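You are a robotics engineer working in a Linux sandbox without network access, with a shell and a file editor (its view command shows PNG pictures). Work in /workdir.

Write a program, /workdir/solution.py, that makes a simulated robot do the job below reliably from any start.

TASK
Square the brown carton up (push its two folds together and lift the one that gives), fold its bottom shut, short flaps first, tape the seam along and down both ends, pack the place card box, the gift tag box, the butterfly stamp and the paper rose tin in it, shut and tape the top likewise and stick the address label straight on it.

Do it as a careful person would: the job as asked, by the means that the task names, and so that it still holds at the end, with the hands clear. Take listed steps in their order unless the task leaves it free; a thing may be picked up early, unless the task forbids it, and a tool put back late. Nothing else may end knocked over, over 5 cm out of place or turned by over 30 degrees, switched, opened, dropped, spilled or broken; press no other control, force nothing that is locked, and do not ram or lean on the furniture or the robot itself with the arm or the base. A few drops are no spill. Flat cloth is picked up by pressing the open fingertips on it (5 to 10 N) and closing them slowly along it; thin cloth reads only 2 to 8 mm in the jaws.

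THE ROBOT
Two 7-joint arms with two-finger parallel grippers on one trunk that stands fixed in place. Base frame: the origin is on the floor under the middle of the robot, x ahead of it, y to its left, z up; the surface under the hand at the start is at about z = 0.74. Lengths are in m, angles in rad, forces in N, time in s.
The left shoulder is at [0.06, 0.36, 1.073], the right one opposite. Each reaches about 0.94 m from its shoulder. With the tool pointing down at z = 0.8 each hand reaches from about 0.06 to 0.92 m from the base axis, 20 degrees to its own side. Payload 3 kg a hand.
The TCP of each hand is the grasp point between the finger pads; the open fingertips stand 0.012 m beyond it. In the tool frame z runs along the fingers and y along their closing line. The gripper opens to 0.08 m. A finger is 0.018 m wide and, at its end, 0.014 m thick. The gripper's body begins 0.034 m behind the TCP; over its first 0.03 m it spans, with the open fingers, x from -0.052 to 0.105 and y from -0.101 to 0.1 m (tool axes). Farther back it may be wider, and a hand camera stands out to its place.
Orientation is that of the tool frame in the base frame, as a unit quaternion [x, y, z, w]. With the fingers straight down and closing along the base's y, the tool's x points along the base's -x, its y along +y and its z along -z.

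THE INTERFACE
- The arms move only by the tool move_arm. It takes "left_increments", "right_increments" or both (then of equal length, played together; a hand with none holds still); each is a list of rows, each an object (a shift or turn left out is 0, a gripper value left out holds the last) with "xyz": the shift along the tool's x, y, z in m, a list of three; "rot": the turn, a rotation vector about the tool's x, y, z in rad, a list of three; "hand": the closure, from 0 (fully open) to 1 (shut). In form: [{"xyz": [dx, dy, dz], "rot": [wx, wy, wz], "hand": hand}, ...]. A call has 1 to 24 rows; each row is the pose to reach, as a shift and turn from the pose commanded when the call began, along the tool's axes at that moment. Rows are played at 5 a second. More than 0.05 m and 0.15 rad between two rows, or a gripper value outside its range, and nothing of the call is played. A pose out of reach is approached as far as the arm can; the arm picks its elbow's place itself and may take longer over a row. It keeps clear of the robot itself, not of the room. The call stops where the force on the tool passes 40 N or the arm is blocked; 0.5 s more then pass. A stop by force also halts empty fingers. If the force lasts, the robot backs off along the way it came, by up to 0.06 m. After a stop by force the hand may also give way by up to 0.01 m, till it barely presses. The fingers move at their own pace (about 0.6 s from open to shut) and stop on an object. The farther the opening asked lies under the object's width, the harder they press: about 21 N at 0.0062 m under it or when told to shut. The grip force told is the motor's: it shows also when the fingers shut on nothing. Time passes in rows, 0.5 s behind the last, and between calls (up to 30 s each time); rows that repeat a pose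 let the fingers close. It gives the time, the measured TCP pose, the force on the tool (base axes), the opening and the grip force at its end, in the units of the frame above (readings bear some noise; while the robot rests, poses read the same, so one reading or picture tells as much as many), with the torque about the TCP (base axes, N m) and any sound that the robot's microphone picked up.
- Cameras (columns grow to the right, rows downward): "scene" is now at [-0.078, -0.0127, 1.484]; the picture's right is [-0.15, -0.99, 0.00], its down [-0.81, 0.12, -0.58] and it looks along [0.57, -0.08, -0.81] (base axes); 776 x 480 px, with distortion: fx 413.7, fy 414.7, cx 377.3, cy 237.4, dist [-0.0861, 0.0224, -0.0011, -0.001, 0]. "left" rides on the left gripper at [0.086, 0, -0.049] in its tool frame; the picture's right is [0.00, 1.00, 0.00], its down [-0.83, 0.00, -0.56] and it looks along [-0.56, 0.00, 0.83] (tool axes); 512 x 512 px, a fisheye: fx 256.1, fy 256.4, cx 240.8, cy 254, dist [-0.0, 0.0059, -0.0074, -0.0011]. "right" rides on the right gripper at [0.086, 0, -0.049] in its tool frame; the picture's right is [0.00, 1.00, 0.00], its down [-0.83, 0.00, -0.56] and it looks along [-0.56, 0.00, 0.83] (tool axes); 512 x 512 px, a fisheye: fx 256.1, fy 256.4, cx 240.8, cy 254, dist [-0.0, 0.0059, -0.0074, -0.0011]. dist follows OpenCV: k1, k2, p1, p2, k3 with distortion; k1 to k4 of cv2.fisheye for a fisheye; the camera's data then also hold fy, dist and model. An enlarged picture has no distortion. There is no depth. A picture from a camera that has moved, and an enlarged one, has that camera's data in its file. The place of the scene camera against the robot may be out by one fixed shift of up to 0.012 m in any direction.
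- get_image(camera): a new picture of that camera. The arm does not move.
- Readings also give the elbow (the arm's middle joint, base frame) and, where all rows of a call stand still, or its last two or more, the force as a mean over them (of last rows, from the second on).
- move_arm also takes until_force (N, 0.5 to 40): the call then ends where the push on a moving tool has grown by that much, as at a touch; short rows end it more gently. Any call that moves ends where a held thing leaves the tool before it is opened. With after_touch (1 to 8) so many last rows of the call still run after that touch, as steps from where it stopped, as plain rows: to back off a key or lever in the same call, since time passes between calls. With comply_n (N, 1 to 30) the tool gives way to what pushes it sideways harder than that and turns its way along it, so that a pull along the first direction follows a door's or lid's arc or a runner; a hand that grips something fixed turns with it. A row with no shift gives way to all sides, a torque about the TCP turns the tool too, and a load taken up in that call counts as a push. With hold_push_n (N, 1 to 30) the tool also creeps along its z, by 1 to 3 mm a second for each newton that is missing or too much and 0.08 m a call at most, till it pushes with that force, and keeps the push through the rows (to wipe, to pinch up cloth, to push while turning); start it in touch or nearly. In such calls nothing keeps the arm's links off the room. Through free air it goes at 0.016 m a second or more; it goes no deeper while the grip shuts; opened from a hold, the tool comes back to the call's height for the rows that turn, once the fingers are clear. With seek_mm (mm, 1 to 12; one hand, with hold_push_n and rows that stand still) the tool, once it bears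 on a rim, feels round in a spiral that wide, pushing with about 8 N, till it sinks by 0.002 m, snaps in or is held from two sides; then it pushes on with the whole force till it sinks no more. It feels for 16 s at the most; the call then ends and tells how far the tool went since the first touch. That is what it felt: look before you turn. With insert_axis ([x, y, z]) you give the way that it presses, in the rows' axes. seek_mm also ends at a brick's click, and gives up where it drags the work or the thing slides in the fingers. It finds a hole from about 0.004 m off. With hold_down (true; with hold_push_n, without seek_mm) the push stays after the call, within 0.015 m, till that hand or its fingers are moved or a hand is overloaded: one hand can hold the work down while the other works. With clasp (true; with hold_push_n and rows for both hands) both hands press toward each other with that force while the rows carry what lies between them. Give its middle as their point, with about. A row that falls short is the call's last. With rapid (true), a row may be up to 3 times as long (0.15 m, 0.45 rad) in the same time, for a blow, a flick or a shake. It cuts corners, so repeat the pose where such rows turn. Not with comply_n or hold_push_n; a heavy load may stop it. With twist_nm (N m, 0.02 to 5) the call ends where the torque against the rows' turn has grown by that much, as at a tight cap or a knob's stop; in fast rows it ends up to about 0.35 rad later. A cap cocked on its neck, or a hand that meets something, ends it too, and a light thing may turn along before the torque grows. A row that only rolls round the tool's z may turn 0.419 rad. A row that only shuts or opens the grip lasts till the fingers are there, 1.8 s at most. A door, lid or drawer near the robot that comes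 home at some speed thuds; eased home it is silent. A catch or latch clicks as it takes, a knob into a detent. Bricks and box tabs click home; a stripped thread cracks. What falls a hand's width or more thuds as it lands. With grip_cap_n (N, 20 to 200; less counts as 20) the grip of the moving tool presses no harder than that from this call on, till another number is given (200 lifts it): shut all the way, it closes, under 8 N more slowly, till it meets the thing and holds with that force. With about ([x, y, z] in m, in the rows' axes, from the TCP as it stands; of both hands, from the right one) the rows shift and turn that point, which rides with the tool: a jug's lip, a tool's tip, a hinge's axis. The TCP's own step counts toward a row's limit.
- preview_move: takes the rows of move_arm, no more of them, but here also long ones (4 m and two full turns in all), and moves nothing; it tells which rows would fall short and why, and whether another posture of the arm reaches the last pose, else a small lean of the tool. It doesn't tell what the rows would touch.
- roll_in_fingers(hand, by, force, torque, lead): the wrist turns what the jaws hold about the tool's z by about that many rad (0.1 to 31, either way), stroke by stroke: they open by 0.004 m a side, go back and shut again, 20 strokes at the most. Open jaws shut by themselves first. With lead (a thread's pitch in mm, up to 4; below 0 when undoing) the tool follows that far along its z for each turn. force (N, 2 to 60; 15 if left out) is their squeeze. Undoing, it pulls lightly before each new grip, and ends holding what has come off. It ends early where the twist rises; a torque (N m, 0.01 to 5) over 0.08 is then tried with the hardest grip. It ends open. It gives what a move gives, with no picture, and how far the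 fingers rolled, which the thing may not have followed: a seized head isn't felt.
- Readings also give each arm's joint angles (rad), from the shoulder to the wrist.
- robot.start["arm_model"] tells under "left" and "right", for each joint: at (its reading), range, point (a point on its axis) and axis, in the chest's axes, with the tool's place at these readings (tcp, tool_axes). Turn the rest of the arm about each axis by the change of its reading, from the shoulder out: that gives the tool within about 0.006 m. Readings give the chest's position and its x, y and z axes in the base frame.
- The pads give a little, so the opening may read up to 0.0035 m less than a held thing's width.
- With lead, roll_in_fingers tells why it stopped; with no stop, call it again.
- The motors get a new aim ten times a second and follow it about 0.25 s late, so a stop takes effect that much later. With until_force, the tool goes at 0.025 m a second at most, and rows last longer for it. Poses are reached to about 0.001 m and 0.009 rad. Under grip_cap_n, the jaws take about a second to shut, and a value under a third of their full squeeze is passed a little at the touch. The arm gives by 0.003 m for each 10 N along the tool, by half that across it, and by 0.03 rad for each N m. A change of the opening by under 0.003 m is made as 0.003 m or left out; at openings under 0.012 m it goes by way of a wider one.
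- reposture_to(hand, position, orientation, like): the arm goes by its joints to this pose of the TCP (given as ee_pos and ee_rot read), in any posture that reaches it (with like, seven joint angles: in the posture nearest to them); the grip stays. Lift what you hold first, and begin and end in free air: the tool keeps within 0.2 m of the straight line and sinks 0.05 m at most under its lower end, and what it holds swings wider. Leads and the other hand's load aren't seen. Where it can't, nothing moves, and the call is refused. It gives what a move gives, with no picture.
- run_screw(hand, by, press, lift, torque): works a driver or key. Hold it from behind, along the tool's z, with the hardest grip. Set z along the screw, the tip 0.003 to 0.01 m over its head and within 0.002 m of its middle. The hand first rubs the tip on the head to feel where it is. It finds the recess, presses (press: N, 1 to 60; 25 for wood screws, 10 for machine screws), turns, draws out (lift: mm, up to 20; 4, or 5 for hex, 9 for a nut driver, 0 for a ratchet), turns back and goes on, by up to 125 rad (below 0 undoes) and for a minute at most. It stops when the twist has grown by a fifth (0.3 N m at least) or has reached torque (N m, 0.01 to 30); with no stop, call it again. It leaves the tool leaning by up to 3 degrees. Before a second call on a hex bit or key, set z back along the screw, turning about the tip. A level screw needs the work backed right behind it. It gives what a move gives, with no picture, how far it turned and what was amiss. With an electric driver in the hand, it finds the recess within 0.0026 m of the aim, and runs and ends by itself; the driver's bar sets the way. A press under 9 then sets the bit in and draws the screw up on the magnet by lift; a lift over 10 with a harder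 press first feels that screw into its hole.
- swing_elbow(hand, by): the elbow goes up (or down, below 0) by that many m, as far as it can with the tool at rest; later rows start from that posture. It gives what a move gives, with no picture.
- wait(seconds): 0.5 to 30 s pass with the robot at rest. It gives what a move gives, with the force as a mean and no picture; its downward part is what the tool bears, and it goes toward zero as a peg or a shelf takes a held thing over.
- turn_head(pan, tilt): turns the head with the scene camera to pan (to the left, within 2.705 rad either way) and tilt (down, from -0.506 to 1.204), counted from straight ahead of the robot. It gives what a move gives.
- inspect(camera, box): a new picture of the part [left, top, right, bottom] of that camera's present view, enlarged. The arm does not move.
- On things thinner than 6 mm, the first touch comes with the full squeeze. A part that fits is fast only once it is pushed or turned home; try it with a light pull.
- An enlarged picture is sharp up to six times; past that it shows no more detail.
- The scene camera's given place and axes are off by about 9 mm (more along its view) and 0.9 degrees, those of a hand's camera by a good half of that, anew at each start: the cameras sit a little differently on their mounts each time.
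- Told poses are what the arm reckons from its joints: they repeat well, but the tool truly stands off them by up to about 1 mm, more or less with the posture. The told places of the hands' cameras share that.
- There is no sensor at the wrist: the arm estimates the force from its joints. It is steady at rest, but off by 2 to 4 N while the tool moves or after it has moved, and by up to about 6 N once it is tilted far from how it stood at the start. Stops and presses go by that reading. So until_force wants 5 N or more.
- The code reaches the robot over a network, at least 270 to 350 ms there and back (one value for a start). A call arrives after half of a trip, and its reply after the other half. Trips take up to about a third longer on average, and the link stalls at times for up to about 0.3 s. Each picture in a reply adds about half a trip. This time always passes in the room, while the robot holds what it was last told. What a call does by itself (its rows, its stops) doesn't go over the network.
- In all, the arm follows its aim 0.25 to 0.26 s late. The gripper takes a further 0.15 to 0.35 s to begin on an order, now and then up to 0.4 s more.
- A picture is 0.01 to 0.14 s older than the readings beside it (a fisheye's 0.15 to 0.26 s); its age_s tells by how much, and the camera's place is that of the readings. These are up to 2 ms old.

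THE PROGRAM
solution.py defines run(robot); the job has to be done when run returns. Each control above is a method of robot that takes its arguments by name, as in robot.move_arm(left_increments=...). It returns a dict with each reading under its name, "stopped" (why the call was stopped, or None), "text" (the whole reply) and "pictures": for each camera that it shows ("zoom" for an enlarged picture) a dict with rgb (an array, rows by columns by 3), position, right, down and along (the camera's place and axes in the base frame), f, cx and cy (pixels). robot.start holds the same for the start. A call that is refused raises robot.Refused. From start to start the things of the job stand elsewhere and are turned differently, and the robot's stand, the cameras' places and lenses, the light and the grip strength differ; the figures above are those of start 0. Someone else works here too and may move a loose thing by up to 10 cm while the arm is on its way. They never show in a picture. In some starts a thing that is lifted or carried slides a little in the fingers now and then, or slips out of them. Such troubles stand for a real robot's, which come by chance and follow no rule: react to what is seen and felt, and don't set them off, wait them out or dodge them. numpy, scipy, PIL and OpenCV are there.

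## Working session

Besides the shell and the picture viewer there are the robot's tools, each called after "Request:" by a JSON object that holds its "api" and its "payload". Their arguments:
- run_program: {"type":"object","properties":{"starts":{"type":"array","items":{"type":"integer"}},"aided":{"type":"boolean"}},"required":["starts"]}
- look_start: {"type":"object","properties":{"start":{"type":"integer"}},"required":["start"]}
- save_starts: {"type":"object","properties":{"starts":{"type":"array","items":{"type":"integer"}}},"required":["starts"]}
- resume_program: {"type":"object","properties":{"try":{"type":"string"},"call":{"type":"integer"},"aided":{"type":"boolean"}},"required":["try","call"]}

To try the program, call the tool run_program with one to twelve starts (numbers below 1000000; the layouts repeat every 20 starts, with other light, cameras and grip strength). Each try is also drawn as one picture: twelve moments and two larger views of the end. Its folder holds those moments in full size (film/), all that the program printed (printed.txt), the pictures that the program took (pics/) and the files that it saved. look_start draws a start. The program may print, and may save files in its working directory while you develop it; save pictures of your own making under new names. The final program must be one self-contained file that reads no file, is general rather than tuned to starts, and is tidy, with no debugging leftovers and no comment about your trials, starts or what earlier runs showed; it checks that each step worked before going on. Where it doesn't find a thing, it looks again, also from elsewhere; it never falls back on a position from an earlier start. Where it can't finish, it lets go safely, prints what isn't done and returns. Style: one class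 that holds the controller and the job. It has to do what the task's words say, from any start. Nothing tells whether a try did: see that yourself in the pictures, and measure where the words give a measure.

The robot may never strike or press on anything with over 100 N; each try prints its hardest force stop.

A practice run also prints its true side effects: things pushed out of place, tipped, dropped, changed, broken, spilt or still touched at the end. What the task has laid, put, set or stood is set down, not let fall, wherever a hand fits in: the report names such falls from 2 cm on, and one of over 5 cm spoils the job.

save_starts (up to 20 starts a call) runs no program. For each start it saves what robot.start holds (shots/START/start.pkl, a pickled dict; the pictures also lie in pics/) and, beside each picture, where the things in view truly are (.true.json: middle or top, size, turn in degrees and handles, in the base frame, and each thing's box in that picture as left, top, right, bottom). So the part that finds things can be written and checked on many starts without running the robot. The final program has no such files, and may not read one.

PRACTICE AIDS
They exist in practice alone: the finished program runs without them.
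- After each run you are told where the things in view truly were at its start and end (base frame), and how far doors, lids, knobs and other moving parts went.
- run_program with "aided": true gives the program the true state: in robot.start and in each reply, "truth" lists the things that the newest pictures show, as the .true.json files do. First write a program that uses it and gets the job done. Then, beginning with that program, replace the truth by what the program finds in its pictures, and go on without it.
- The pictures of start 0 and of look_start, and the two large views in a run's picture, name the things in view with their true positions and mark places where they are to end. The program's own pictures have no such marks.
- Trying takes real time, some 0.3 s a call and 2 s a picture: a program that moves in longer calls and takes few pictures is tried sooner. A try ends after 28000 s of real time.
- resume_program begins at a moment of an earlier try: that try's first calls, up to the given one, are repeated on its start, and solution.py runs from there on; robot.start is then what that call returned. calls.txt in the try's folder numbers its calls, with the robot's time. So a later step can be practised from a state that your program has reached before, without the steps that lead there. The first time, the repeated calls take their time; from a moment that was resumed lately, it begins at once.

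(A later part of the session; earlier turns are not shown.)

View /workdir/sheet0.png

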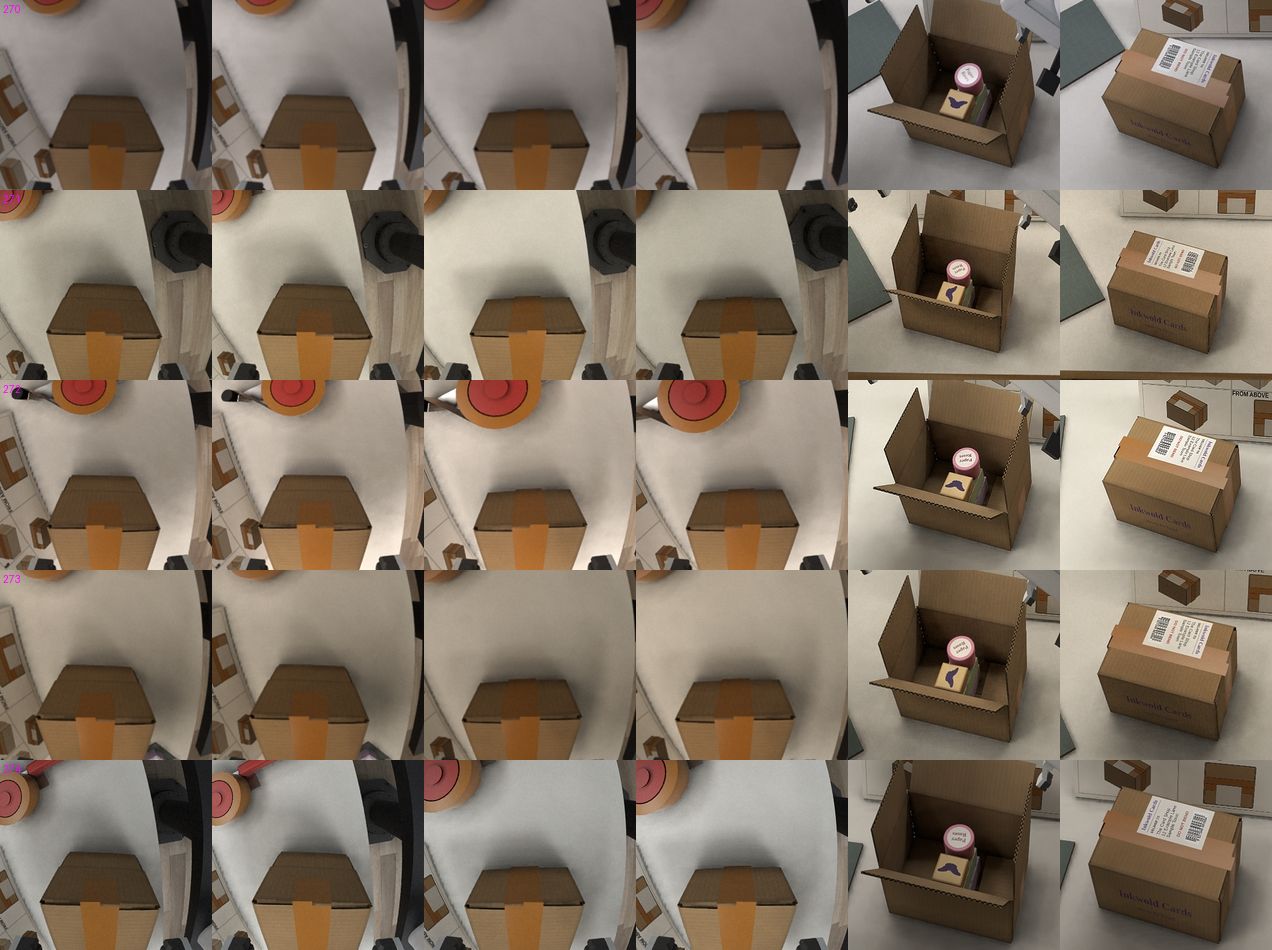

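View /workdir/sheet1.png

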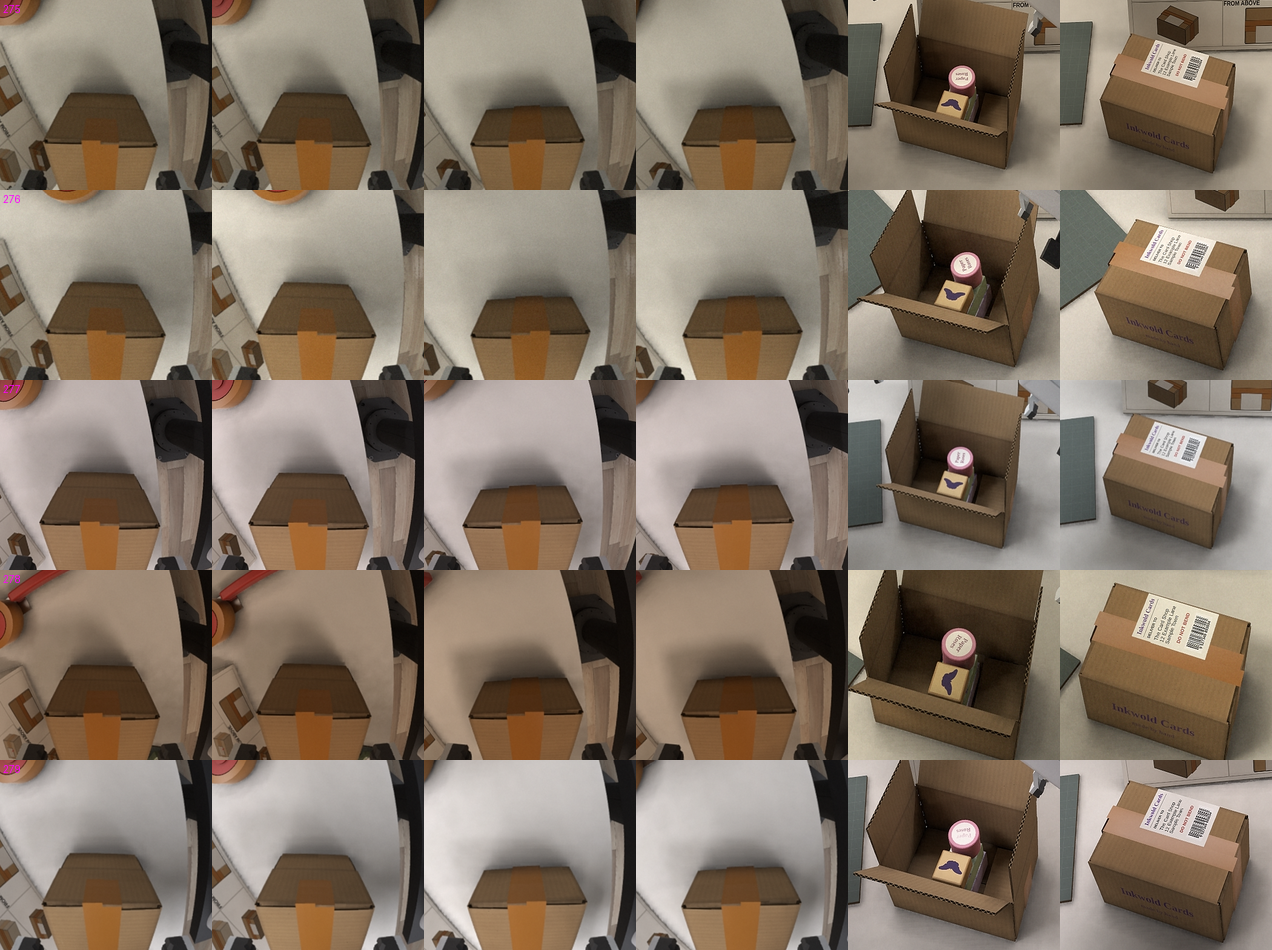

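Request:
{"api": "run_program", "payload": {"starts": [280,281,282,283,284,285,286,287,288,289], "aided": false}}

```text
start 280: the program ran to its end; ended at 1720 s after 809 calls; force stops 1, the hardest at 40 N; side effects: none; picture: runs/127_start280/film.png
truly, at the start (base frame, m): brown carton middle [0.365, 0.015, 0.742], turned -88.0 degrees; place card box middle [0.489, 0.374, 0.762], turned -8.0 degrees; brown carton inside top [0.32, 0.013, 0.818], turned -88.0 degrees; gift tag box middle [0.582, 0.364, 0.76], turned -8.0 degrees; butterfly stamp middle [0.471, 0.243, 0.759], turned -3.0 degrees; paper rose tin middle [0.564, 0.23, 0.762], turned -8.0 degrees; address label middle [0.439, -0.511, 0.815], turned -108.0 degrees; carton leaflet middle [0.714, -0.14, 0.873], turned -89.0 degrees; brown carton back top flap middle [0.458, -0.133, 0.751], turned to 0.0 degrees (shut 90.0, open 0.0); brown carton front top flap middle [0.453, 0.017, 0.742], turned to 0.0 degrees (shut 90.0, open 0.0); order board middle [0.527, 0.306, 0.743], turned -8.0 degrees; brown carton back wall middle [0.369, -0.135, 0.751], turned to 178.0 degrees (shut 90.0, open 0.0); brown carton left top flap middle [0.448, 0.052, 0.748], turned to 0.0 degrees (shut 90.0, open 0.0); red parcel tape gun middle [0.403, -0.317, 0.769], turned 3.0 degrees; brown carton left wall middle [0.363, 0.05, 0.748], turned to 2.0 degrees (shut 90.0, open 0.0); brown carton back bottom flap middle [0.28, -0.138, 0.751], turned to 0.0 degrees (shut 90.0, open 0.0)
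truly, at the end (base frame, m): brown carton middle [0.496, 0.011, 0.792], turned -106.0 degrees; paper rose tin middle [0.401, 0.036, 0.819], turned 155.0 degrees; address label middle [0.455, -0.408, 0.806], turned -16.0 degrees; label feeder middle [0.464, -0.519, 0.777], turned -108.0 degrees; order board middle [0.527, 0.306, 0.743], turned -8.0 degrees; red parcel tape gun middle [0.405, -0.316, 0.769], turned 1.0 degrees; carton leaflet middle [0.722, -0.137, 0.873], turned -87.0 degrees; brown carton left top flap middle [0.444, 0.1, 0.839], turned to 90.0 degrees (shut 90.0, open 0.0); brown carton left wall middle [0.453, 0.137, 0.792], turned to 87.6 degrees (shut 90.0, open 0.0)
truly, parts that move: brown carton back top flap turns from 90 (shut) to 0 (open) degrees: 0 at the start, -87.9 to 90.3 on the way, 90.3 at the end; brown carton front top flap turns from 90 (shut) to 0 (open) degrees: 0 at the start, -87.2 to 90.3 on the way, 90.3 at the end; brown carton back wall turns from 90 (shut) to 0 (open) degrees: 178 at the start, 45.6 to 178 on the way, 92.4 at the end; brown carton left top flap turns from 90 (shut) to 0 (open) degrees: 0 at the start, -4.7 to 164.6 on the way, 90 at the end; brown carton left wall turns from 90 (shut) to 0 (open) degrees: 2 at the start, 2 to 134.4 on the way, 87.6 at the end; brown carton back bottom flap turns from 90 (shut) to 0 (open) degrees: 0 at the start, -0.3 to 90.3 on the way, 90 at the end; brown carton right top flap turns from 90 (shut) to 0 (open) degrees: -0 at the start, -0 to 169.9 on the way, 90.1 at the end; brown carton right wall turns from 90 (shut) to 0 (open) degrees: 2 at the start, 2 to 134.4 on the way, 87.6 at the end
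Trouble: the left hand fell short of its pose.
Trouble: the gun slipped out of the right hand.
Trouble: stopped in row 1 (right hand): the force on the tool passed its limit at 40 N (the readings are from after the stop); the commanded pose is now the measured one.
Trouble: the label is not to be seen.
Trouble: the label is not to be seen.
Not done: stick the label on.

start 281: the program ran to its end; ended at 1280 s after 575 calls; force stops 0; side effects: none; picture: runs/127_start281/film.png
truly, at the start (base frame, m): brown carton middle [0.48, 0.11, 0.742], turned -83.0 degrees; place card box middle [0.427, 0.485, 0.762], turned 32.0 degrees; brown carton inside top [0.436, 0.104, 0.818], turned -83.0 degrees; gift tag box middle [0.506, 0.536, 0.76], turned 32.0 degrees; butterfly stamp middle [0.497, 0.372, 0.759], turned 37.0 degrees; paper rose tin middle [0.577, 0.421, 0.762], turned 32.0 degrees; address label middle [0.504, -0.389, 0.815], turned -130.0 degrees; brown carton back wall middle [0.499, -0.039, 0.751], turned to 178.0 degrees (shut 90.0, open 0.0); brown carton back bottom flap middle [0.411, -0.05, 0.751], turned to 0.0 degrees (shut 90.0, open 0.0); brown carton back top flap middle [0.587, -0.028, 0.751], turned to 0.0 degrees (shut 90.0, open 0.0); red parcel tape gun middle [0.475, -0.219, 0.769], turned 0.0 degrees; order board middle [0.5, 0.456, 0.743], turned 32.0 degrees; brown carton front bottom flap middle [0.392, 0.099, 0.742], turned to 0.0 degrees (shut 90.0, open 0.0); brown carton left wall middle [0.476, 0.145, 0.748], turned to 2.0 degrees (shut 90.0, open 0.0); brown carton front top flap middle [0.568, 0.121, 0.742], turned to 0.0 degrees (shut 90.0, open 0.0); brown carton left bottom flap middle [0.391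, 0.134, 0.748], turned to 0.0 degrees (shut 90.0, open 0.0)
truly, at the end (base frame, m): brown carton middle [0.574, 0.12, 0.792], turned -107.0 degrees; paper rose tin middle [0.487, 0.142, 0.819], turned -150.0 degrees; address label middle [0.532, 0.135, 0.845], turned -18.0 degrees; label feeder middle [0.524, -0.406, 0.777], turned -130.0 degrees; brown carton left top flap middle [0.523, 0.21, 0.839], turned to 90.0 degrees (shut 90.0, open 0.0); brown carton left wall middle [0.533, 0.246, 0.792], turned to 87.5 degrees (shut 90.0, open 0.0); order board middle [0.5, 0.456, 0.743], turned 32.0 degrees; brown carton front top flap middle [0.538, 0.131, 0.843], turned to 90.3 degrees (shut 90.0, open 0.0); red parcel tape gun middle [0.495, -0.223, 0.769], turned -5.0 degrees; brown carton back top flap middle [0.462, 0.148, 0.843], turned to 90.1 degrees (shut 90.0, open 0.0); brown carton back wall middle [0.426, 0.159, 0.792], turned to 92.5 degrees (shut 90.0, open 0.0); brown carton right top flap middle [0.477, 0.07, 0.838], turned to 91.2 degrees (shut 90.0, open 0.0); brown carton front bottom flap middle [0.538, 0.131, 0.742], turned to 90.0 degrees (shut 90.0, open 0.0); brown carton back bottom flap middle [0.462, 0.148, 0.742], turned to 90.0 degrees (shut 90.0, open 0.0)
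truly, parts that move: brown carton back wall turns from 90 (shut) to 0 (open) degrees: 178 at the start, 45.6 to 178 on the way, 92.5 at the end; brown carton back bottom flap turns from 90 (shut) to 0 (open) degrees: 0 at the start, 0 to 90.3 on the way, 90 at the end; brown carton back top flap turns from 90 (shut) to 0 (open) degrees: 0 at the start, -87.6 to 90.3 on the way, 90.1 at the end; brown carton front bottom flap turns from 90 (shut) to 0 (open) degrees: 0 at the start, 0 to 90.3 on the way, 90 at the end; brown carton left wall turns from 90 (shut) to 0 (open) degrees: 2 at the start, 2 to 134.4 on the way, 87.5 at the end; brown carton front top flap turns from 90 (shut) to 0 (open) degrees: 0 at the start, -86.4 to 90.3 on the way, 90.3 at the end; brown carton left bottom flap turns from 90 (shut) to 0 (open) degrees: 0 at the start, 0 to 169.2 on the way, 89.7 at the end; brown carton left top flap turns from 90 (shut) to 0 (open) degrees: 0 at the start, 0 to 164.5 on the way, 90 at the end
Trouble: the gun slipped out of the right hand.
The job is done.

start 282: the program ran to its end; ended at 1261 s after 588 calls; force stops 0; side effects: none; picture: runs/127_start282/film.png
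truly, at the start (base frame, m): brown carton middle [0.574, 0.091, 0.742], turned -74.0 degrees; place card box middle [0.564, 0.462, 0.762], turned -24.0 degrees; brown carton inside top [0.531, 0.079, 0.818], turned -74.0 degrees; gift tag box middle [0.651, 0.426, 0.76], turned -24.0 degrees; butterfly stamp middle [0.511, 0.341, 0.759], turned -19.0 degrees; paper rose tin middle [0.597, 0.303, 0.762], turned -24.0 degrees; address label middle [0.543, -0.468, 0.815], turned -89.0 degrees; brown carton back bottom flap middle [0.53, -0.078, 0.751], turned to 0.0 degrees (shut 90.0, open 0.0); brown carton back wall middle [0.616, -0.053, 0.751], turned to 178.0 degrees (shut 90.0, open 0.0); brown carton front bottom flap middle [0.489, 0.066, 0.742], turned to 0.0 degrees (shut 90.0, open 0.0); brown carton left bottom flap middle [0.483, 0.101, 0.748], turned to 0.0 degrees (shut 90.0, open 0.0); order board middle [0.582, 0.386, 0.743], turned -24.0 degrees; brown carton left wall middle [0.565, 0.125, 0.748], turned to 2.0 degrees (shut 90.0, open 0.0); brown carton back top flap middle [0.701, -0.029, 0.751], turned to 0.0 degrees (shut 90.0, open 0.0); red parcel tape gun middle [0.572, -0.292, 0.769], turned -2.0 degrees; brown carton front top flap middle [0.66, 0.115, 0.742], turned to 0.0 degrees (shut 90.0, open 0.0)
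truly, at the end (base frame, m): brown carton middle [0.624, 0.06, 0.792], turned -107.0 degrees; paper rose tin middle [0.532, 0.081, 0.82], turned 112.0 degrees; address label middle [0.586, 0.074, 0.845], turned -17.0 degrees; label feeder middle [0.569, -0.467, 0.777], turned -89.0 degrees; order board middle [0.582, 0.386, 0.743], turned -24.0 degrees; red parcel tape gun middle [0.563, -0.264, 0.769], turned 3.0 degrees; brown carton left top flap middle [0.573, 0.15, 0.839], turned to 90.0 degrees (shut 90.0, open 0.0); brown carton left wall middle [0.583, 0.187, 0.792], turned to 87.8 degrees (shut 90.0, open 0.0); brown carton back top flap middle [0.512, 0.089, 0.843], turned to 90.1 degrees (shut 90.0, open 0.0); brown carton front top flap middle [0.588, 0.071, 0.843], turned to 90.3 degrees (shut 90.0, open 0.0); brown carton back wall middle [0.476, 0.1, 0.793], turned to 92.2 degrees (shut 90.0, open 0.0)
truly, parts that move: brown carton back bottom flap turns from 90 (shut) to 0 (open) degrees: 0 at the start, 0 to 90.3 on the way, 89.9 at the end; brown carton back wall turns from 90 (shut) to 0 (open) degrees: 178 at the start, 45.2 to 178 on the way, 92.2 at the end; brown carton front bottom flap turns from 90 (shut) to 0 (open) degrees: 0 at the start, 0 to 90.3 on the way, 90 at the end; brown carton left bottom flap turns from 90 (shut) to 0 (open) degrees: 0 at the start, 0 to 171.8 on the way, 89.7 at the end; brown carton left wall turns from 90 (shut) to 0 (open) degrees: 2 at the start, 2 to 134.8 on the way, 87.8 at the end; brown carton back top flap turns from 90 (shut) to 0 (open) degrees: 0 at the start, -87.6 to 90.4 on the way, 90.1 at the end; brown carton front top flap turns from 90 (shut) to 0 (open) degrees: 0 at the start,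 -86.9 to 90.3 on the way, 90.3 at the end; brown carton left top flap turns from 90 (shut) to 0 (open) degrees: 0 at the start, 0 to 162.6 on the way, 90 at the end
Trouble: the gun slipped out of the right hand.
The job is done.

start 283: the program ran to its end; ended at 1170 s after 533 calls; force stops 0; side effects: none; picture: runs/127_start283/film.png
truly, at the start (base frame, m): brown carton middle [0.606, 0.066, 0.742], turned -86.0 degrees; place card box middle [0.649, 0.363, 0.762], turned 68.0 degrees; brown carton inside top [0.562, 0.063, 0.818], turned -86.0 degrees; gift tag box middle [0.681, 0.451, 0.76], turned 68.0 degrees; butterfly stamp middle [0.771, 0.313, 0.759], turned 73.0 degrees; paper rose tin middle [0.806, 0.401, 0.762], turned 68.0 degrees; address label middle [0.58, -0.53, 0.815], turned -54.0 degrees; order board middle [0.724, 0.383, 0.743], turned 68.0 degrees; brown carton back wall middle [0.616, -0.083, 0.751], turned to 178.0 degrees (shut 90.0, open 0.0); brown carton back bottom flap middle [0.528, -0.089, 0.751], turned to 0.0 degrees (shut 90.0, open 0.0); brown carton back top flap middle [0.705, -0.078, 0.751], turned to 0.0 degrees (shut 90.0, open 0.0); brown carton left wall middle [0.604, 0.101, 0.748], turned to 2.0 degrees (shut 90.0, open 0.0); brown carton left bottom flap middle [0.519, 0.095, 0.748], turned to 0.0 degrees (shut 90.0, open 0.0); brown carton left top flap middle [0.689, 0.107, 0.748], turned to 0.0 degrees (shut 90.0, open 0.0); brown carton front bottom flap middle [0.518, 0.06, 0.742], turned to 0.0 degrees (shut 90.0, open 0.0); red parcel tape gun middle [0.657, -0.336, 0.769], turned 0.0 degrees
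truly, at the end (base frame, m): brown carton middle [0.637, 0.029, 0.792], turned -110.0 degrees; paper rose tin middle [0.543, 0.056, 0.82], turned -57.0 degrees; address label middle [0.603, 0.04, 0.845], turned -20.0 degrees; label feeder middle [0.601, -0.515, 0.777], turned -54.0 degrees; red parcel tape gun middle [0.655, -0.312, 0.769], turned 0.0 degrees; order board middle [0.724, 0.383, 0.743], turned 68.0 degrees; brown carton left top flap middle [0.59, 0.121, 0.839], turned to 90.0 degrees (shut 90.0, open 0.0); brown carton left wall middle [0.601, 0.157, 0.792], turned to 87.6 degrees (shut 90.0, open 0.0); brown carton back top flap middle [0.526, 0.062, 0.843], turned to 90.1 degrees (shut 90.0, open 0.0); brown carton front top flap middle [0.601, 0.042, 0.843], turned to 90.3 degrees (shut 90.0, open 0.0); brown carton back wall middle [0.49, 0.075, 0.793], turned to 92.4 degrees (shut 90.0, open 0.0)
truly, parts that move: brown carton back wall turns from 90 (shut) to 0 (open) degrees: 178 at the start, 45.4 to 178 on the way, 92.4 at the end; brown carton back bottom flap turns from 90 (shut) to 0 (open) degrees: 0 at the start, 0 to 90.3 on the way, 89.9 at the end; brown carton back top flap turns from 90 (shut) to 0 (open) degrees: 0 at the start, -86.8 to 90.4 on the way, 90.1 at the end; brown carton left wall turns from 90 (shut) to 0 (open) degrees: 2 at the start, 2 to 134.6 on the way, 87.6 at the end; brown carton left bottom flap turns from 90 (shut) to 0 (open) degrees: 0 at the start, 0 to 165.6 on the way, 89.7 at the end; brown carton left top flap turns from 90 (shut) to 0 (open) degrees: 0 at the start, 0 to 162.9 on the way, 90 at the end; brown carton front bottom flap turns from 90 (shut) to 0 (open) degrees: 0 at the start,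 0 to 90.3 on the way, 89.9 at the end; brown carton right bottom flap turns from 90 (shut) to 0 (open) degrees: -0 at the start, -0 to 170 on the way, 89.7 at the end
The job is done.

start 284: the program ran to its end; ended at 1164 s after 544 calls; force stops 0; side effects: none; picture: runs/127_start284/film.png
truly, at the start (base frame, m): brown carton middle [0.508, 0.091, 0.742], turned -71.0 degrees; place card box middle [0.56, 0.461, 0.762], turned 29.0 degrees; brown carton inside top [0.465, 0.077, 0.818], turned -71.0 degrees; gift tag box middle [0.641, 0.509, 0.76], turned 29.0 degrees; butterfly stamp middle [0.623, 0.346, 0.759], turned 34.0 degrees; paper rose tin middle [0.706, 0.391, 0.762], turned 29.0 degrees; address label middle [0.627, -0.475, 0.815], turned -59.0 degrees; order board middle [0.631, 0.43, 0.743], turned 29.0 degrees; red parcel tape gun middle [0.582, -0.285, 0.769], turned 5.0 degrees; brown carton back top flap middle [0.64, -0.022, 0.751], turned to 0.0 degrees (shut 90.0, open 0.0); carton leaflet middle [0.896, -0.073, 0.873], turned -79.0 degrees; brown carton back wall middle [0.556, -0.05, 0.751], turned to 178.0 degrees (shut 90.0, open 0.0); brown carton back bottom flap middle [0.472, -0.079, 0.751], turned to 0.0 degrees (shut 90.0, open 0.0); brown carton front top flap middle [0.592, 0.12, 0.742], turned to 0.0 degrees (shut 90.0, open 0.0); label feeder middle [0.649, -0.462, 0.777], turned -59.0 degrees; brown carton left top flap middle [0.577, 0.152, 0.748], turned to 0.0 degrees (shut 90.0, open 0.0)
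truly, at the end (base frame, m): brown carton middle [0.593, 0.08, 0.792], turned -108.0 degrees; paper rose tin middle [0.504, 0.103, 0.82], turned -153.0 degrees; address label middle [0.555, 0.089, 0.845], turned -18.0 degrees; label feeder middle [0.649, -0.462, 0.777], turned -59.0 degrees; red parcel tape gun middle [0.586, -0.286, 0.769], turned 5.0 degrees; brown carton left top flap middle [0.543, 0.17, 0.839], turned to 90.0 degrees (shut 90.0, open 0.0); order board middle [0.631, 0.43, 0.743], turned 29.0 degrees; brown carton left wall middle [0.553, 0.207, 0.792], turned to 87.5 degrees (shut 90.0, open 0.0); brown carton front top flap middle [0.557, 0.092, 0.843], turned to 90.3 degrees (shut 90.0, open 0.0); brown carton back top flap middle [0.482, 0.109, 0.843], turned to 90.1 degrees (shut 90.0, open 0.0); brown carton back wall middle [0.445, 0.12, 0.793], turned to 92.5 degrees (shut 90.0, open 0.0)
truly, parts that move: brown carton back top flap turns from 90 (shut) to 0 (open) degrees: 0 at the start, -86.7 to 90.3 on the way, 90.1 at the end; brown carton back wall turns from 90 (shut) to 0 (open) degrees: 178 at the start, 45.8 to 178 on the way, 92.5 at the end; brown carton back bottom flap turns from 90 (shut) to 0 (open) degrees: 0 at the start, 0 to 90.3 on the way, 89.9 at the end; brown carton front top flap turns from 90 (shut) to 0 (open) degrees: 0 at the start, -87.5 to 90.3 on the way, 90.3 at the end; brown carton left top flap turns from 90 (shut) to 0 (open) degrees: 0 at the start, 0 to 168 on the way, 90 at the end; brown carton left wall turns from 90 (shut) to 0 (open) degrees: 2 at the start, 2 to 134.2 on the way, 87.5 at the end; brown carton right bottom flap turns from 90 (shut) to 0 (open) degrees: -0 at the start,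 -0 to 169.2 on the way, 89.7 at the end; brown carton right wall turns from 90 (shut) to 0 (open) degrees: 2 at the start, 2 to 90.8 on the way, 87.5 at the end
Trouble: the place card box slipped out of the left hand.
The job is done.

start 285: the program ran to its end; ended at 1214 s after 551 calls; force stops 0; side effects: none; picture: runs/127_start285/film.png
truly, at the start (base frame, m): brown carton middle [0.494, 0.221, 0.742], turned -97.0 degrees; place card box middle [0.544, 0.445, 0.762], turned -170.0 degrees; brown carton inside top [0.449, 0.227, 0.818], turned -97.0 degrees; gift tag box middle [0.452, 0.427, 0.76], turned -170.0 degrees; butterfly stamp middle [0.522, 0.576, 0.759], turned -165.0 degrees; paper rose tin middle [0.429, 0.56, 0.762], turned -170.0 degrees; address label middle [0.433, -0.347, 0.815], turned -128.0 degrees; brown carton back wall middle [0.476, 0.073, 0.751], turned to 178.0 degrees (shut 90.0, open 0.0); brown carton back top flap middle [0.564, 0.062, 0.751], turned to 0.0 degrees (shut 90.0, open 0.0); brown carton back bottom flap middle [0.387, 0.083, 0.751], turned to 0.0 degrees (shut 90.0, open 0.0); order board middle [0.488, 0.499, 0.743], turned -170.0 degrees; red parcel tape gun middle [0.504, -0.174, 0.769], turned 10.0 degrees; brown carton front top flap middle [0.582, 0.211, 0.742], turned to 0.0 degrees (shut 90.0, open 0.0); brown carton front bottom flap middle [0.405, 0.232, 0.742], turned to 0.0 degrees (shut 90.0, open 0.0); brown carton left wall middle [0.498, 0.256, 0.748], turned to 2.0 degrees (shut 90.0, open 0.0); brown carton left top flap middle [0.582, 0.246, 0.748], turned to 0.0 degrees (shut 90.0, open 0.0)
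truly, at the end (base frame, m): brown carton middle [0.569, 0.151, 0.792], turned -106.0 degrees; address label middle [0.526, 0.158, 0.845], turned 163.0 degrees; brown carton left top flap middle [0.517, 0.241, 0.839], turned to 90.0 degrees (shut 90.0, open 0.0); brown carton left wall middle [0.526, 0.278, 0.792], turned to 88.2 degrees (shut 90.0, open 0.0); label feeder middle [0.454, -0.363, 0.777], turned -128.0 degrees; brown carton front top flap middle [0.533, 0.162, 0.843], turned to 90.3 degrees (shut 90.0, open 0.0); brown carton back top flap middle [0.457, 0.179, 0.843], turned to 90.2 degrees (shut 90.0, open 0.0); order board middle [0.488, 0.499, 0.743], turned -170.0 degrees; brown carton back wall middle [0.421, 0.19, 0.792], turned to 91.8 degrees (shut 90.0, open 0.0); carton leaflet middle [0.799, 0.154, 0.873], turned -86.0 degrees; brown carton right top flap middle [0.473, 0.1, 0.839], turned to 90.6 degrees (shut 90.0, open 0.0); red parcel tape gun middle [0.517, -0.153, 0.769], turned 16.0 degrees; tea towel middle [0.745, -0.636, 0.756], its own corners [[0.72, -0.563, 0.741], [0.617, -0.659, 0.741], [0.862, -0.689, 0.744], [0.793, -0.521, 0.742]], 28% lying open
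truly, parts that move: brown carton back wall turns from 90 (shut) to 0 (open) degrees: 178 at the start, 46.1 to 178 on the way, 91.8 at the end; brown carton back top flap turns from 90 (shut) to 0 (open) degrees: 0 at the start, -87.4 to 90.3 on the way, 90.2 at the end; brown carton back bottom flap turns from 90 (shut) to 0 (open) degrees: 0 at the start, 0 to 90.3 on the way, 90 at the end; brown carton front top flap turns from 90 (shut) to 0 (open) degrees: 0 at the start, -86.6 to 90.3 on the way, 90.3 at the end; brown carton front bottom flap turns from 90 (shut) to 0 (open) degrees: 0 at the start, 0 to 90.3 on the way, 90 at the end; brown carton left wall turns from 90 (shut) to 0 (open) degrees: 2 at the start, 2 to 133.9 on the way, 88.2 at the end; brown carton left top flap turns from 90 (shut) to 0 (open) degrees: 0 at the start, 0 to 160.3 on the way, 90 at the end; brown carton left bottom flap turns from 90 (shut) to 0 (open) degrees: 0 at the start, 0 to 169.7 on the way, 89.7 at the end
The job is done.

start 286: the program ran to its end; ended at 1178 s after 542 calls; force stops 0; side effects: none; picture: runs/127_start286/film.png
truly, at the start (base frame, m): brown carton middle [0.59, 0.062, 0.742], turned -88.0 degrees; place card box middle [0.641, 0.423, 0.762], turned -14.0 degrees; brown carton inside top [0.545, 0.06, 0.818], turned -88.0 degrees; gift tag box middle [0.733, 0.404, 0.76], turned -14.0 degrees; butterfly stamp middle [0.61, 0.295, 0.759], turned -9.0 degrees; paper rose tin middle [0.701, 0.273, 0.762], turned -14.0 degrees; address label middle [0.587, -0.504, 0.815], turned -124.0 degrees; brown carton back bottom flap middle [0.505, -0.091, 0.751], turned to 0.0 degrees (shut 90.0, open 0.0); order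 board middle [0.672, 0.352, 0.743], turned -14.0 degrees; brown carton back wall middle [0.594, -0.088, 0.751], turned to 178.0 degrees (shut 90.0, open 0.0); brown carton front bottom flap middle [0.501, 0.059, 0.742], turned to 0.0 degrees (shut 90.0, open 0.0); brown carton left bottom flap middle [0.504, 0.094, 0.748], turned to 0.0 degrees (shut 90.0, open 0.0); brown carton left wall middle [0.589, 0.097, 0.748], turned to 2.0 degrees (shut 90.0, open 0.0); brown carton back top flap middle [0.683, -0.086, 0.751], turned to 0.0 degrees (shut 90.0, open 0.0); brown carton left top flap middle [0.674, 0.099, 0.748], turned to 0.0 degrees (shut 90.0, open 0.0); brown carton front top flap middle [0.679, 0.064, 0.742], turned to 0.0 degrees (shut 90.0, open 0.0)
truly, at the end (base frame, m): brown carton middle [0.643, 0.016, 0.792], turned -109.0 degrees; paper rose tin middle [0.555, 0.042, 0.82], turned 167.0 degrees; address label middle [0.605, 0.031, 0.845], turned -18.0 degrees; label feeder middle [0.609, -0.519, 0.777], turned -124.0 degrees; red parcel tape gun middle [0.619, -0.301, 0.769], turned 0.0 degrees; order board middle [0.672, 0.352, 0.743], turned -14.0 degrees; brown carton left top flap middle [0.594, 0.107, 0.839], turned to 90.0 degrees (shut 90.0, open 0.0); brown carton left wall middle [0.605, 0.144, 0.792], turned to 87.4 degrees (shut 90.0, open 0.0); brown carton back top flap middle [0.531, 0.047, 0.843], turned to 90.1 degrees (shut 90.0, open 0.0); brown carton front top flap middle [0.607, 0.028, 0.843], turned to 90.3 degrees (shut 90.0, open 0.0); brown carton right top flap middle [0.544, -0.032, 0.839], turned to 90.8 degrees (shut 90.0, open 0.0); brown carton right wall middle [0.533, -0.068, 0.792], turned to 87.4 degrees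 (shut 90.0, open 0.0)
truly, parts that move: brown carton back bottom flap turns from 90 (shut) to 0 (open) degrees: 0 at the start, -1.5 to 90.4 on the way, 89.9 at the end; brown carton back wall turns from 90 (shut) to 0 (open) degrees: 178 at the start, 46.2 to 178 on the way, 92.6 at the end; brown carton front bottom flap turns from 90 (shut) to 0 (open) degrees: 0 at the start, -1.5 to 90.3 on the way, 89.9 at the end; brown carton left bottom flap turns from 90 (shut) to 0 (open) degrees: 0 at the start, 0 to 169.2 on the way, 89.7 at the end; brown carton left wall turns from 90 (shut) to 0 (open) degrees: 2 at the start, 2 to 133.8 on the way, 87.4 at the end; brown carton back top flap turns from 90 (shut) to 0 (open) degrees: 0 at the start, -87.4 to 90.3 on the way, 90.1 at the end; brown carton left top flap turns from 90 (shut) to 0 (open) degrees: 0 at the start, 0 to 169.4 on the way, 90 at the end; brown carton front top flap turns from 90 (shut) to 0 (open) degrees: 0 at the start, -86.8 to 90.3 on the way, 90.3 at the end
The job is done.

start 287: the program ran to its end; ended at 1198 s after 541 calls; force stops 0; side effects: none; picture: runs/127_start287/film.png
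truly, at the start (base frame, m): brown carton middle [0.51, 0.07, 0.742], turned -90.0 degrees; place card box middle [0.523, 0.368, 0.762], turned 101.0 degrees; brown carton inside top [0.465, 0.07, 0.818], turned -90.0 degrees; gift tag box middle [0.502, 0.46, 0.76], turned 101.0 degrees; butterfly stamp middle [0.653, 0.393, 0.759], turned 106.0 degrees; paper rose tin middle [0.635, 0.486, 0.762], turned 101.0 degrees; address label middle [0.544, -0.435, 0.815], turned -90.0 degrees; order board middle [0.575, 0.426, 0.743], turned 101.0 degrees; brown carton back bottom flap middle [0.421, -0.08, 0.751], turned to 0.0 degrees (shut 90.0, open 0.0); brown carton back wall middle [0.51, -0.08, 0.751], turned to 178.0 degrees (shut 90.0, open 0.0); brown carton front bottom flap middle [0.421, 0.07, 0.742], turned to 0.0 degrees (shut 90.0, open 0.0); brown carton left bottom flap middle [0.425, 0.105, 0.748], turned to 0.0 degrees (shut 90.0, open 0.0); brown carton left wall middle [0.51, 0.105, 0.748], turned to 2.0 degrees (shut 90.0, open 0.0); brown carton back top flap middle [0.599, -0.08, 0.751], turned to 0.0 degrees (shut 90.0, open 0.0); brown carton front top flap middle [0.599, 0.07, 0.742], turned to 0.0 degrees (shut 90.0, open 0.0); brown carton left top flap middle [0.595, 0.105, 0.748], turned to 0.0 degrees (shut 90.0, open 0.0)
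truly, at the end (base frame, m): brown carton middle [0.583, 0.108, 0.792], turned -108.0 degrees; paper rose tin middle [0.495, 0.133, 0.819], turned -82.0 degrees; address label middle [0.546, 0.121, 0.845], turned -18.0 degrees; label feeder middle [0.57, -0.435, 0.777], turned -90.0 degrees; brown carton left top flap middle [0.533, 0.201, 0.839], turned to 90.0 degrees (shut 90.0, open 0.0); brown carton left wall middle [0.544, 0.237, 0.792], turned to 88.7 degrees (shut 90.0, open 0.0); order board middle [0.575, 0.426, 0.743], turned 101.0 degrees; red parcel tape gun middle [0.512, -0.241, 0.769], turned 5.0 degrees; brown carton front top flap middle [0.546, 0.12, 0.843], turned to 90.3 degrees (shut 90.0, open 0.0); brown carton back top flap middle [0.472, 0.141, 0.843], turned to 90.1 degrees (shut 90.0, open 0.0); brown carton back wall middle [0.436, 0.153, 0.792], turned to 91.3 degrees (shut 90.0, open 0.0); brown carton right top flap middle [0.486, 0.061, 0.839], turned to 90.5 degrees (shut 90.0, open 0.0); brown carton back bottom flap middle [0.472, 0.141, 0.742], turned to 90.0 degrees (shut 90.0, open 0.0)
truly, parts that move: brown carton back bottom flap turns from 90 (shut) to 0 (open) degrees: 0 at the start, 0 to 90.4 on the way, 90 at the end; brown carton back wall turns from 90 (shut) to 0 (open) degrees: 178 at the start, 45.4 to 178 on the way, 91.3 at the end; brown carton front bottom flap turns from 90 (shut) to 0 (open) degrees: 0 at the start, 0 to 90.4 on the way, 90 at the end; brown carton left bottom flap turns from 90 (shut) to 0 (open) degrees: 0 at the start, 0 to 172 on the way, 89.7 at the end; brown carton left wall turns from 90 (shut) to 0 (open) degrees: 2 at the start, 2 to 134.6 on the way, 88.7 at the end; brown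 carton back top flap turns from 90 (shut) to 0 (open) degrees: 0 at the start, -86.8 to 90.3 on the way, 90.1 at the end; brown carton front top flap turns from 90 (shut) to 0 (open) degrees: 0 at the start, -87.2 to 90.3 on the way, 90.3 at the end; brown carton left top flap turns from 90 (shut) to 0 (open) degrees: 0 at the start, 0 to 165.1 on the way, 90 at the end
The job is done.

start 288: the program ran to its end; ended at 1289 s after 576 calls; force stops 0; side effects: none; picture: runs/127_start288/film.png
truly, at the start (base frame, m): brown carton middle [0.583, 0.092, 0.742], turned -121.0 degrees; place card box middle [0.566, 0.493, 0.762], turned -17.0 degrees; brown carton inside top [0.545, 0.115, 0.818], turned -121.0 degrees; gift tag box middle [0.657, 0.468, 0.76], turned -17.0 degrees; butterfly stamp middle [0.528, 0.366, 0.759], turned -12.0 degrees; paper rose tin middle [0.618, 0.339, 0.762], turned -17.0 degrees; address label middle [0.521, -0.468, 0.815], turned -83.0 degrees; brown carton back top flap middle [0.583, -0.082, 0.751], turned to 0.0 degrees (shut 90.0, open 0.0); brown carton front top flap middle [0.66, 0.046, 0.742], turned to 0.0 degrees (shut 90.0, open 0.0); brown carton left top flap middle [0.674, 0.079, 0.748], turned to 0.0 degrees (shut 90.0, open 0.0); brown carton back wall middle [0.506, -0.037, 0.751], turned to 178.0 degrees (shut 90.0, open 0.0); brown carton left wall middle [0.601, 0.122, 0.748], turned to 2.0 degrees (shut 90.0, open 0.0); order board middle [0.593, 0.42, 0.743], turned -17.0 degrees; carton leaflet middle [0.897, 0.047, 0.873], turned -90.0 degrees; brown carton back bottom flap middle [0.43, 0.009, 0.751], turned to 0.0 degrees (shut 90.0, open 0.0); red parcel tape gun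 middle [0.567, -0.263, 0.769], turned 7.0 degrees
truly, at the end (base frame, m): brown carton middle [0.607, 0.049, 0.792], turned -107.0 degrees; paper rose tin middle [0.515, 0.075, 0.82], turned 161.0 degrees; address label middle [0.568, 0.06, 0.845], turned -18.0 degrees; label feeder middle [0.546, -0.465, 0.777], turned -83.0 degrees; order board middle [0.593, 0.42, 0.743], turned -17.0 degrees; red parcel tape gun middle [0.567, -0.264, 0.769], turned 8.0 degrees; brown carton left top flap middle [0.556, 0.141, 0.839], turned to 90.0 degrees (shut 90.0, open 0.0); brown carton left wall middle [0.567, 0.178, 0.792], turned to 88.8 degrees (shut 90.0, open 0.0); brown carton back top flap middle [0.496, 0.081, 0.843], turned to 90.1 degrees (shut 90.0, open 0.0); brown carton front top flap middle [0.571, 0.061, 0.843], turned to 90.3 degrees (shut 90.0, open 0.0); brown carton back wall middle [0.46, 0.092, 0.792], turned to 91.2 degrees (shut 90.0, open 0.0)
truly, parts that move: brown carton back top flap turns from 90 (shut) to 0 (open) degrees: 0 at the start, -85.8 to 90.3 on the way, 90.1 at the end; brown carton front top flap turns from 90 (shut) to 0 (open) degrees: 0 at the start, -86.3 to 90.3 on the way, 90.3 at the end; brown carton left top flap turns from 90 (shut) to 0 (open) degrees: 0 at the start, 0 to 162.3 on the way, 90 at the end; brown carton back wall turns from 90 (shut) to 0 (open) degrees: 178 at the start, 45.4 to 178 on the way, 91.2 at the end; brown carton left wall turns from 90 (shut) to 0 (open) degrees: 2 at the start, 2 to 134.6 on the way, 88.8 at the end; brown carton back bottom flap turns from 90 (shut) to 0 (open) degrees: 0 at the start, 0 to 90.4 on the way, 90 at the end; brown carton left bottom flap turns from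 90 (shut) to 0 (open) degrees: 0 at the start, 0 to 172 on the way, 89.7 at the end; brown carton front bottom flap turns from 90 (shut) to 0 (open) degrees: 0 at the start, 0 to 90.4 on the way, 90 at the end
Trouble: the gun slipped out of the right hand.
The job is done.

start 289: the program ran to its end; ended at 1251 s after 551 calls; force stops 0; side effects: none; picture: runs/127_start289/film.png
truly, at the start (base frame, m): place card box middle [0.575, 0.316, 0.762], turned 173.0 degrees; brown carton inside top [0.495, 0.094, 0.818], turned -99.0 degrees; gift tag box middle [0.481, 0.324, 0.76], turned 173.0 degrees; butterfly stamp middle [0.591, 0.447, 0.759], turned 178.0 degrees; paper rose tin middle [0.497, 0.458, 0.762], turned 173.0 degrees; address label middle [0.521, -0.459, 0.815], turned -68.0 degrees; brown carton back wall middle [0.515, -0.061, 0.751], turned to 178.0 degrees (shut 90.0, open 0.0); brown carton back bottom flap middle [0.427, -0.047, 0.751], turned to 0.0 degrees (shut 90.0, open 0.0); order board middle [0.536, 0.383, 0.743], turned 173.0 degrees; brown carton left bottom flap middle [0.461, 0.135, 0.748], turned to 0.0 degrees (shut 90.0, open 0.0); brown carton back top flap middle [0.603, -0.075, 0.751], turned to 0.0 degrees (shut 90.0, open 0.0); brown carton front bottom flap middle [0.451, 0.101, 0.742], turned to 0.0 degrees (shut 90.0, open 0.0); brown carton left wall middle [0.545, 0.121, 0.748], turned to 2.0 degrees (shut 90.0, open 0.0); brown carton front top flap middle [0.627, 0.073, 0.742], turned to 0.0 degrees (shut 90.0, open 0.0); brown carton left top flap middle [0.629, 0.108, 0.748], turned to 0.0 degrees (shut 90.0, open 0.0); red parcel tape gun middle [0.536, -0.279, 0.769], turned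 3.0 degrees
truly, at the end (base frame, m): brown carton middle [0.604, 0.07, 0.792], turned -108.0 degrees; brown carton inside top [0.531, 0.094, 0.748], turned -108.0 degrees; paper rose tin middle [0.512, 0.095, 0.82], turned -10.0 degrees; address label middle [0.566, 0.077, 0.845], turned -18.0 degrees; label feeder middle [0.545, -0.449, 0.777], turned -68.0 degrees; brown carton left top flap middle [0.554, 0.161, 0.839], turned to 90.0 degrees (shut 90.0, open 0.0); red parcel tape gun middle [0.54, -0.268, 0.769], turned 4.0 degrees; order board middle [0.536, 0.383, 0.743], turned 173.0 degrees; brown carton left wall middle [0.565, 0.197, 0.792], turned to 87.5 degrees (shut 90.0, open 0.0); brown carton back top flap middle [0.492, 0.1, 0.843], turned to 90.1 degrees (shut 90.0, open 0.0); brown carton front top flap middle [0.568, 0.082, 0.843], turned to 90.3 degrees (shut 90.0, open 0.0); brown carton back wall middle [0.456, 0.112, 0.793], turned to 92.5 degrees (shut 90.0, open 0.0); carton leaflet middle [0.795, 0.107, 0.873], turned -99.0 degrees
truly, parts that move: brown carton back wall turns from 90 (shut) to 0 (open) degrees: 178 at the start, 45 to 178 on the way, 92.5 at the end; brown carton back bottom flap turns from 90 (shut) to 0 (open) degrees: 0 at the start, 0 to 90.3 on the way, 89.9 at the end; brown carton left bottom flap turns from 90 (shut) to 0 (open) degrees: 0 at the start, 0 to 172 on the way, 89.7 at the end; brown carton back top flap turns from 90 (shut) to 0 (open) degrees: 0 at the start, -85.9 to 90.3 on the way, 90.1 at the end; brown carton front bottom flap turns from 90 (shut) to 0 (open) degrees: 0 at the start, 0 to 90.3 on the way, 90 at the end; brown carton left wall turns from 90 (shut) to 0 (open) degrees: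 2 at the start, 2 to 135 on the way, 87.5 at the end; brown carton front top flap turns from 90 (shut) to 0 (open) degrees: 0 at the start, -86 to 90.3 on the way, 90.3 at the end; brown carton left top flap turns from 90 (shut) to 0 (open) degrees: 0 at the start, 0 to 167.6 on the way, 90 at the end
The job is done.
```

```bash
cd /workdir; cat src/70_label.py; ls runs/127_start280 runs/127_start280/pics | tail -30; grep -n -i "stop" runs/127_start280/calls.txt | cut -c1-250 | tail; tail -60 runs/127_start280/calls.txt | cut -c1-160
```

```text
    # ------------------------------------------------------------------ the label

    def make_way(self, hand):
        """Takes the right hand away from the feeder if the left one is to work there."""
        if hand == 'left':
            self.move({'right': (np.array([0.7, -0.5, 1.17]), DOWN)})

    def peel_label(self):
        """Slips a finger under the label's overhanging end, pinches it and draws it off the feeder."""
        for _ in range(4):
            place = self.places['label']
            near = np.linalg.norm(wrist('left', placed(place, self.at_label('left', -0.054, 0))['left'])) < 0.675
            hand = 'left' if near else 'right'
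            steps = [self.at_label(hand, *row) for row in (
                (-0.054, -0.004), (-0.036, -0.004), (-0.036, 0.014), (-0.048, 0.032), (-0.048, 0.1))]
            self.make_way(hand)
            if self.sight('label', steps[0], 0.05, 0.032, course(place, steps)):
                place = self.places['label']
                self.play(place, *steps[:2], pace=0.01)
                self.play(place, steps[2], pace=0.003, gap=0.012)
                self.grip(hand, 0)
                self.play(place, *steps[3:], pace=0.005)
                self.held[hand] = 'label'
                self.rise([hand])
                if not self.see('label', self.look('scene', place), 0.03):
                    return hand
                del self.held[hand]
        raise RuntimeError('the label could not be peeled off')

    def laying(self, hand):
        """The steps that set the label's free end down and then lower the rest."""
        return [self.at_label(hand, 0.059 - 0.0855 * np.cos(angle), 0.013 + 0.0855 * np.sin(angle))
                for angle in np.radians((55, 40, 25, 12, 4))]

    def release_label(self, hand, place):
        """Opens the upper finger and draws the lower one out from under the label."""
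        del self.held[hand]
        self.shift([hand], self.aim[hand][1].apply(-0.005 * Y), gap=0.01, pace=0.002, dwell=2)
        self.shift([hand], -0.03 * heading(place[3]), pace=0.002)
        self.shift([hand], 0.05 * Z - 0.02 * heading(place[3]), pace=0.02)

    def lay_label(self):
        """Lays the label on the carton. It clings to the finger, so the other hand holds it down meanwhile."""
        hand = next(iter(self.held), None) or self.peel_label()
        other, place = OTHER[hand], LABEL_PLACE * (1, 1, 1, -SIDE[hand])
        for _ in range(3):
            steps = course(place, self.laying(hand))
            goal = within(self.approach('carton', steps[0], 0.02, None, course(self.places['carton'], steps)), place)
            self.play(goal, *self.laying(hand), pace=0.005)
            self.hover(goal, self.on_label(other, 0.08, 0, 38), 0.04, 0.02)
            self.play(goal, self.on_label(other, 0.037, 0.018, 38), self.on_label(other, 0.037, 0.009, 38), pace=0.008)
            self.press(other, -Z, 10, 0.015)
            self.release_label(hand, goal)
            self.play(goal, self.on_label(other, 0.045, 0.03, 38), pace=0.005)
            self.rest()
            self.places['laid label'] = goal
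            if self.see('laid label', self.look('scene', goal), 0.03):
                return
            self.grip(hand, 0)
            self.held[hand] = 'label'
        raise RuntimeError('the label does not stay on the carton')

    def smooth_label(self):
        """Presses the label on, spot by spot, and looks whether it is straight."""
        place = self.places['laid label']
        place[3], hand = place[3] % 180, 'left' if place[1] > 0 else 'right'
        self.hover(place, self.on_label(hand, 0, 0), 0.03, 0.02)
        self.play(place, self.on_label(hand, 0.014, 0.003), pace=0.01)
        level = 0.003 - self.press(hand, -Z, 9, 0.015)
        for along in (0.014, 0.043, -0.014, -0.043):
            self.play(place, *(self.on_label(hand, along, height) for height in (0.004, level, level, level, 0.004)),
                      pace=0.003)
        self.rest()
        if apart(self.find('laid label'), within(self.find('carton'), LABEL_PLACE)) > 0.02:
            raise RuntimeError('the label is not straight in its place')

800_zoom.json
800_zoom.png
802_right.json
802_right.png
806_right.json
806_right.png
813_zoom.json
813_zoom.png
816_right.json
816_right.png
819_right.json
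819_right.png
829_right.json
829_right.png
840_right.json
840_right.png
844_zoom.json
844_zoom.png
848_scene.json
848_scene.png
850_right.json
850_right.png
859_right.json
859_right.png
863_zoom.json
863_zoom.png
866_scene.json
866_scene.png
868_right.json
868_right.png
747 1608.4 s reposture_to
748 1610.4 s move_arm
749 1610.7 s get_image
750 1612.0 s move_arm
751 1614.7 s move_arm
752 1614.9 s get_image
753 1617.3 s move_arm
754 1618.7 s move_arm
755 1620.5 s move_arm
756 1621.4 s move_arm
757 1623.8 s move_arm
758 1627.7 s reposture_to
759 1628.7 s move_arm
760 1633.9 s reposture_to
761 1636.5 s move_arm
762 1636.8 s get_image
763 1639.4 s move_arm
764 1641.9 s move_arm
765 1643.2 s move_arm
766 1645.0 s move_arm
767 1646.8 s move_arm
768 1649.3 s move_arm
769 1654.4 s reposture_to
770 1655.3 s move_arm
771 1660.5 s reposture_to
772 1663.2 s move_arm
773 1663.5 s get_image
774 1666.3 s move_arm
775 1671.4 s reposture_to
776 1672.4 s move_arm
777 1672.7 s inspect
778 1674.3 s move_arm
779 1675.3 s move_arm
780 1675.6 s get_image
781 1677.4 s move_arm
782 1677.7 s get_image
783 1679.4 s move_arm
784 1681.0 s move_arm
785 1682.8 s move_arm
786 1684.6 s move_arm
787 1686.0 s move_arm
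788 1687.0 s move_arm
789 1692.2 s reposture_to
790 1694.9 s move_arm
791 1695.2 s get_image
792 1698.0 s move_arm
793 1703.1 s reposture_to
794 1704.1 s move_arm
795 1704.4 s inspect
796 1706.0 s move_arm
797 1707.0 s move_arm
798 1707.3 s get_image
799 1709.2 s move_arm
800 1709.5 s get_image
801 1711.1 s move_arm
802 1713.6 s move_arm
803 1715.4 s move_arm
804 1717.9 s move_arm
805 1719.3 s move_arm
806 1720.3 s move_arm
```

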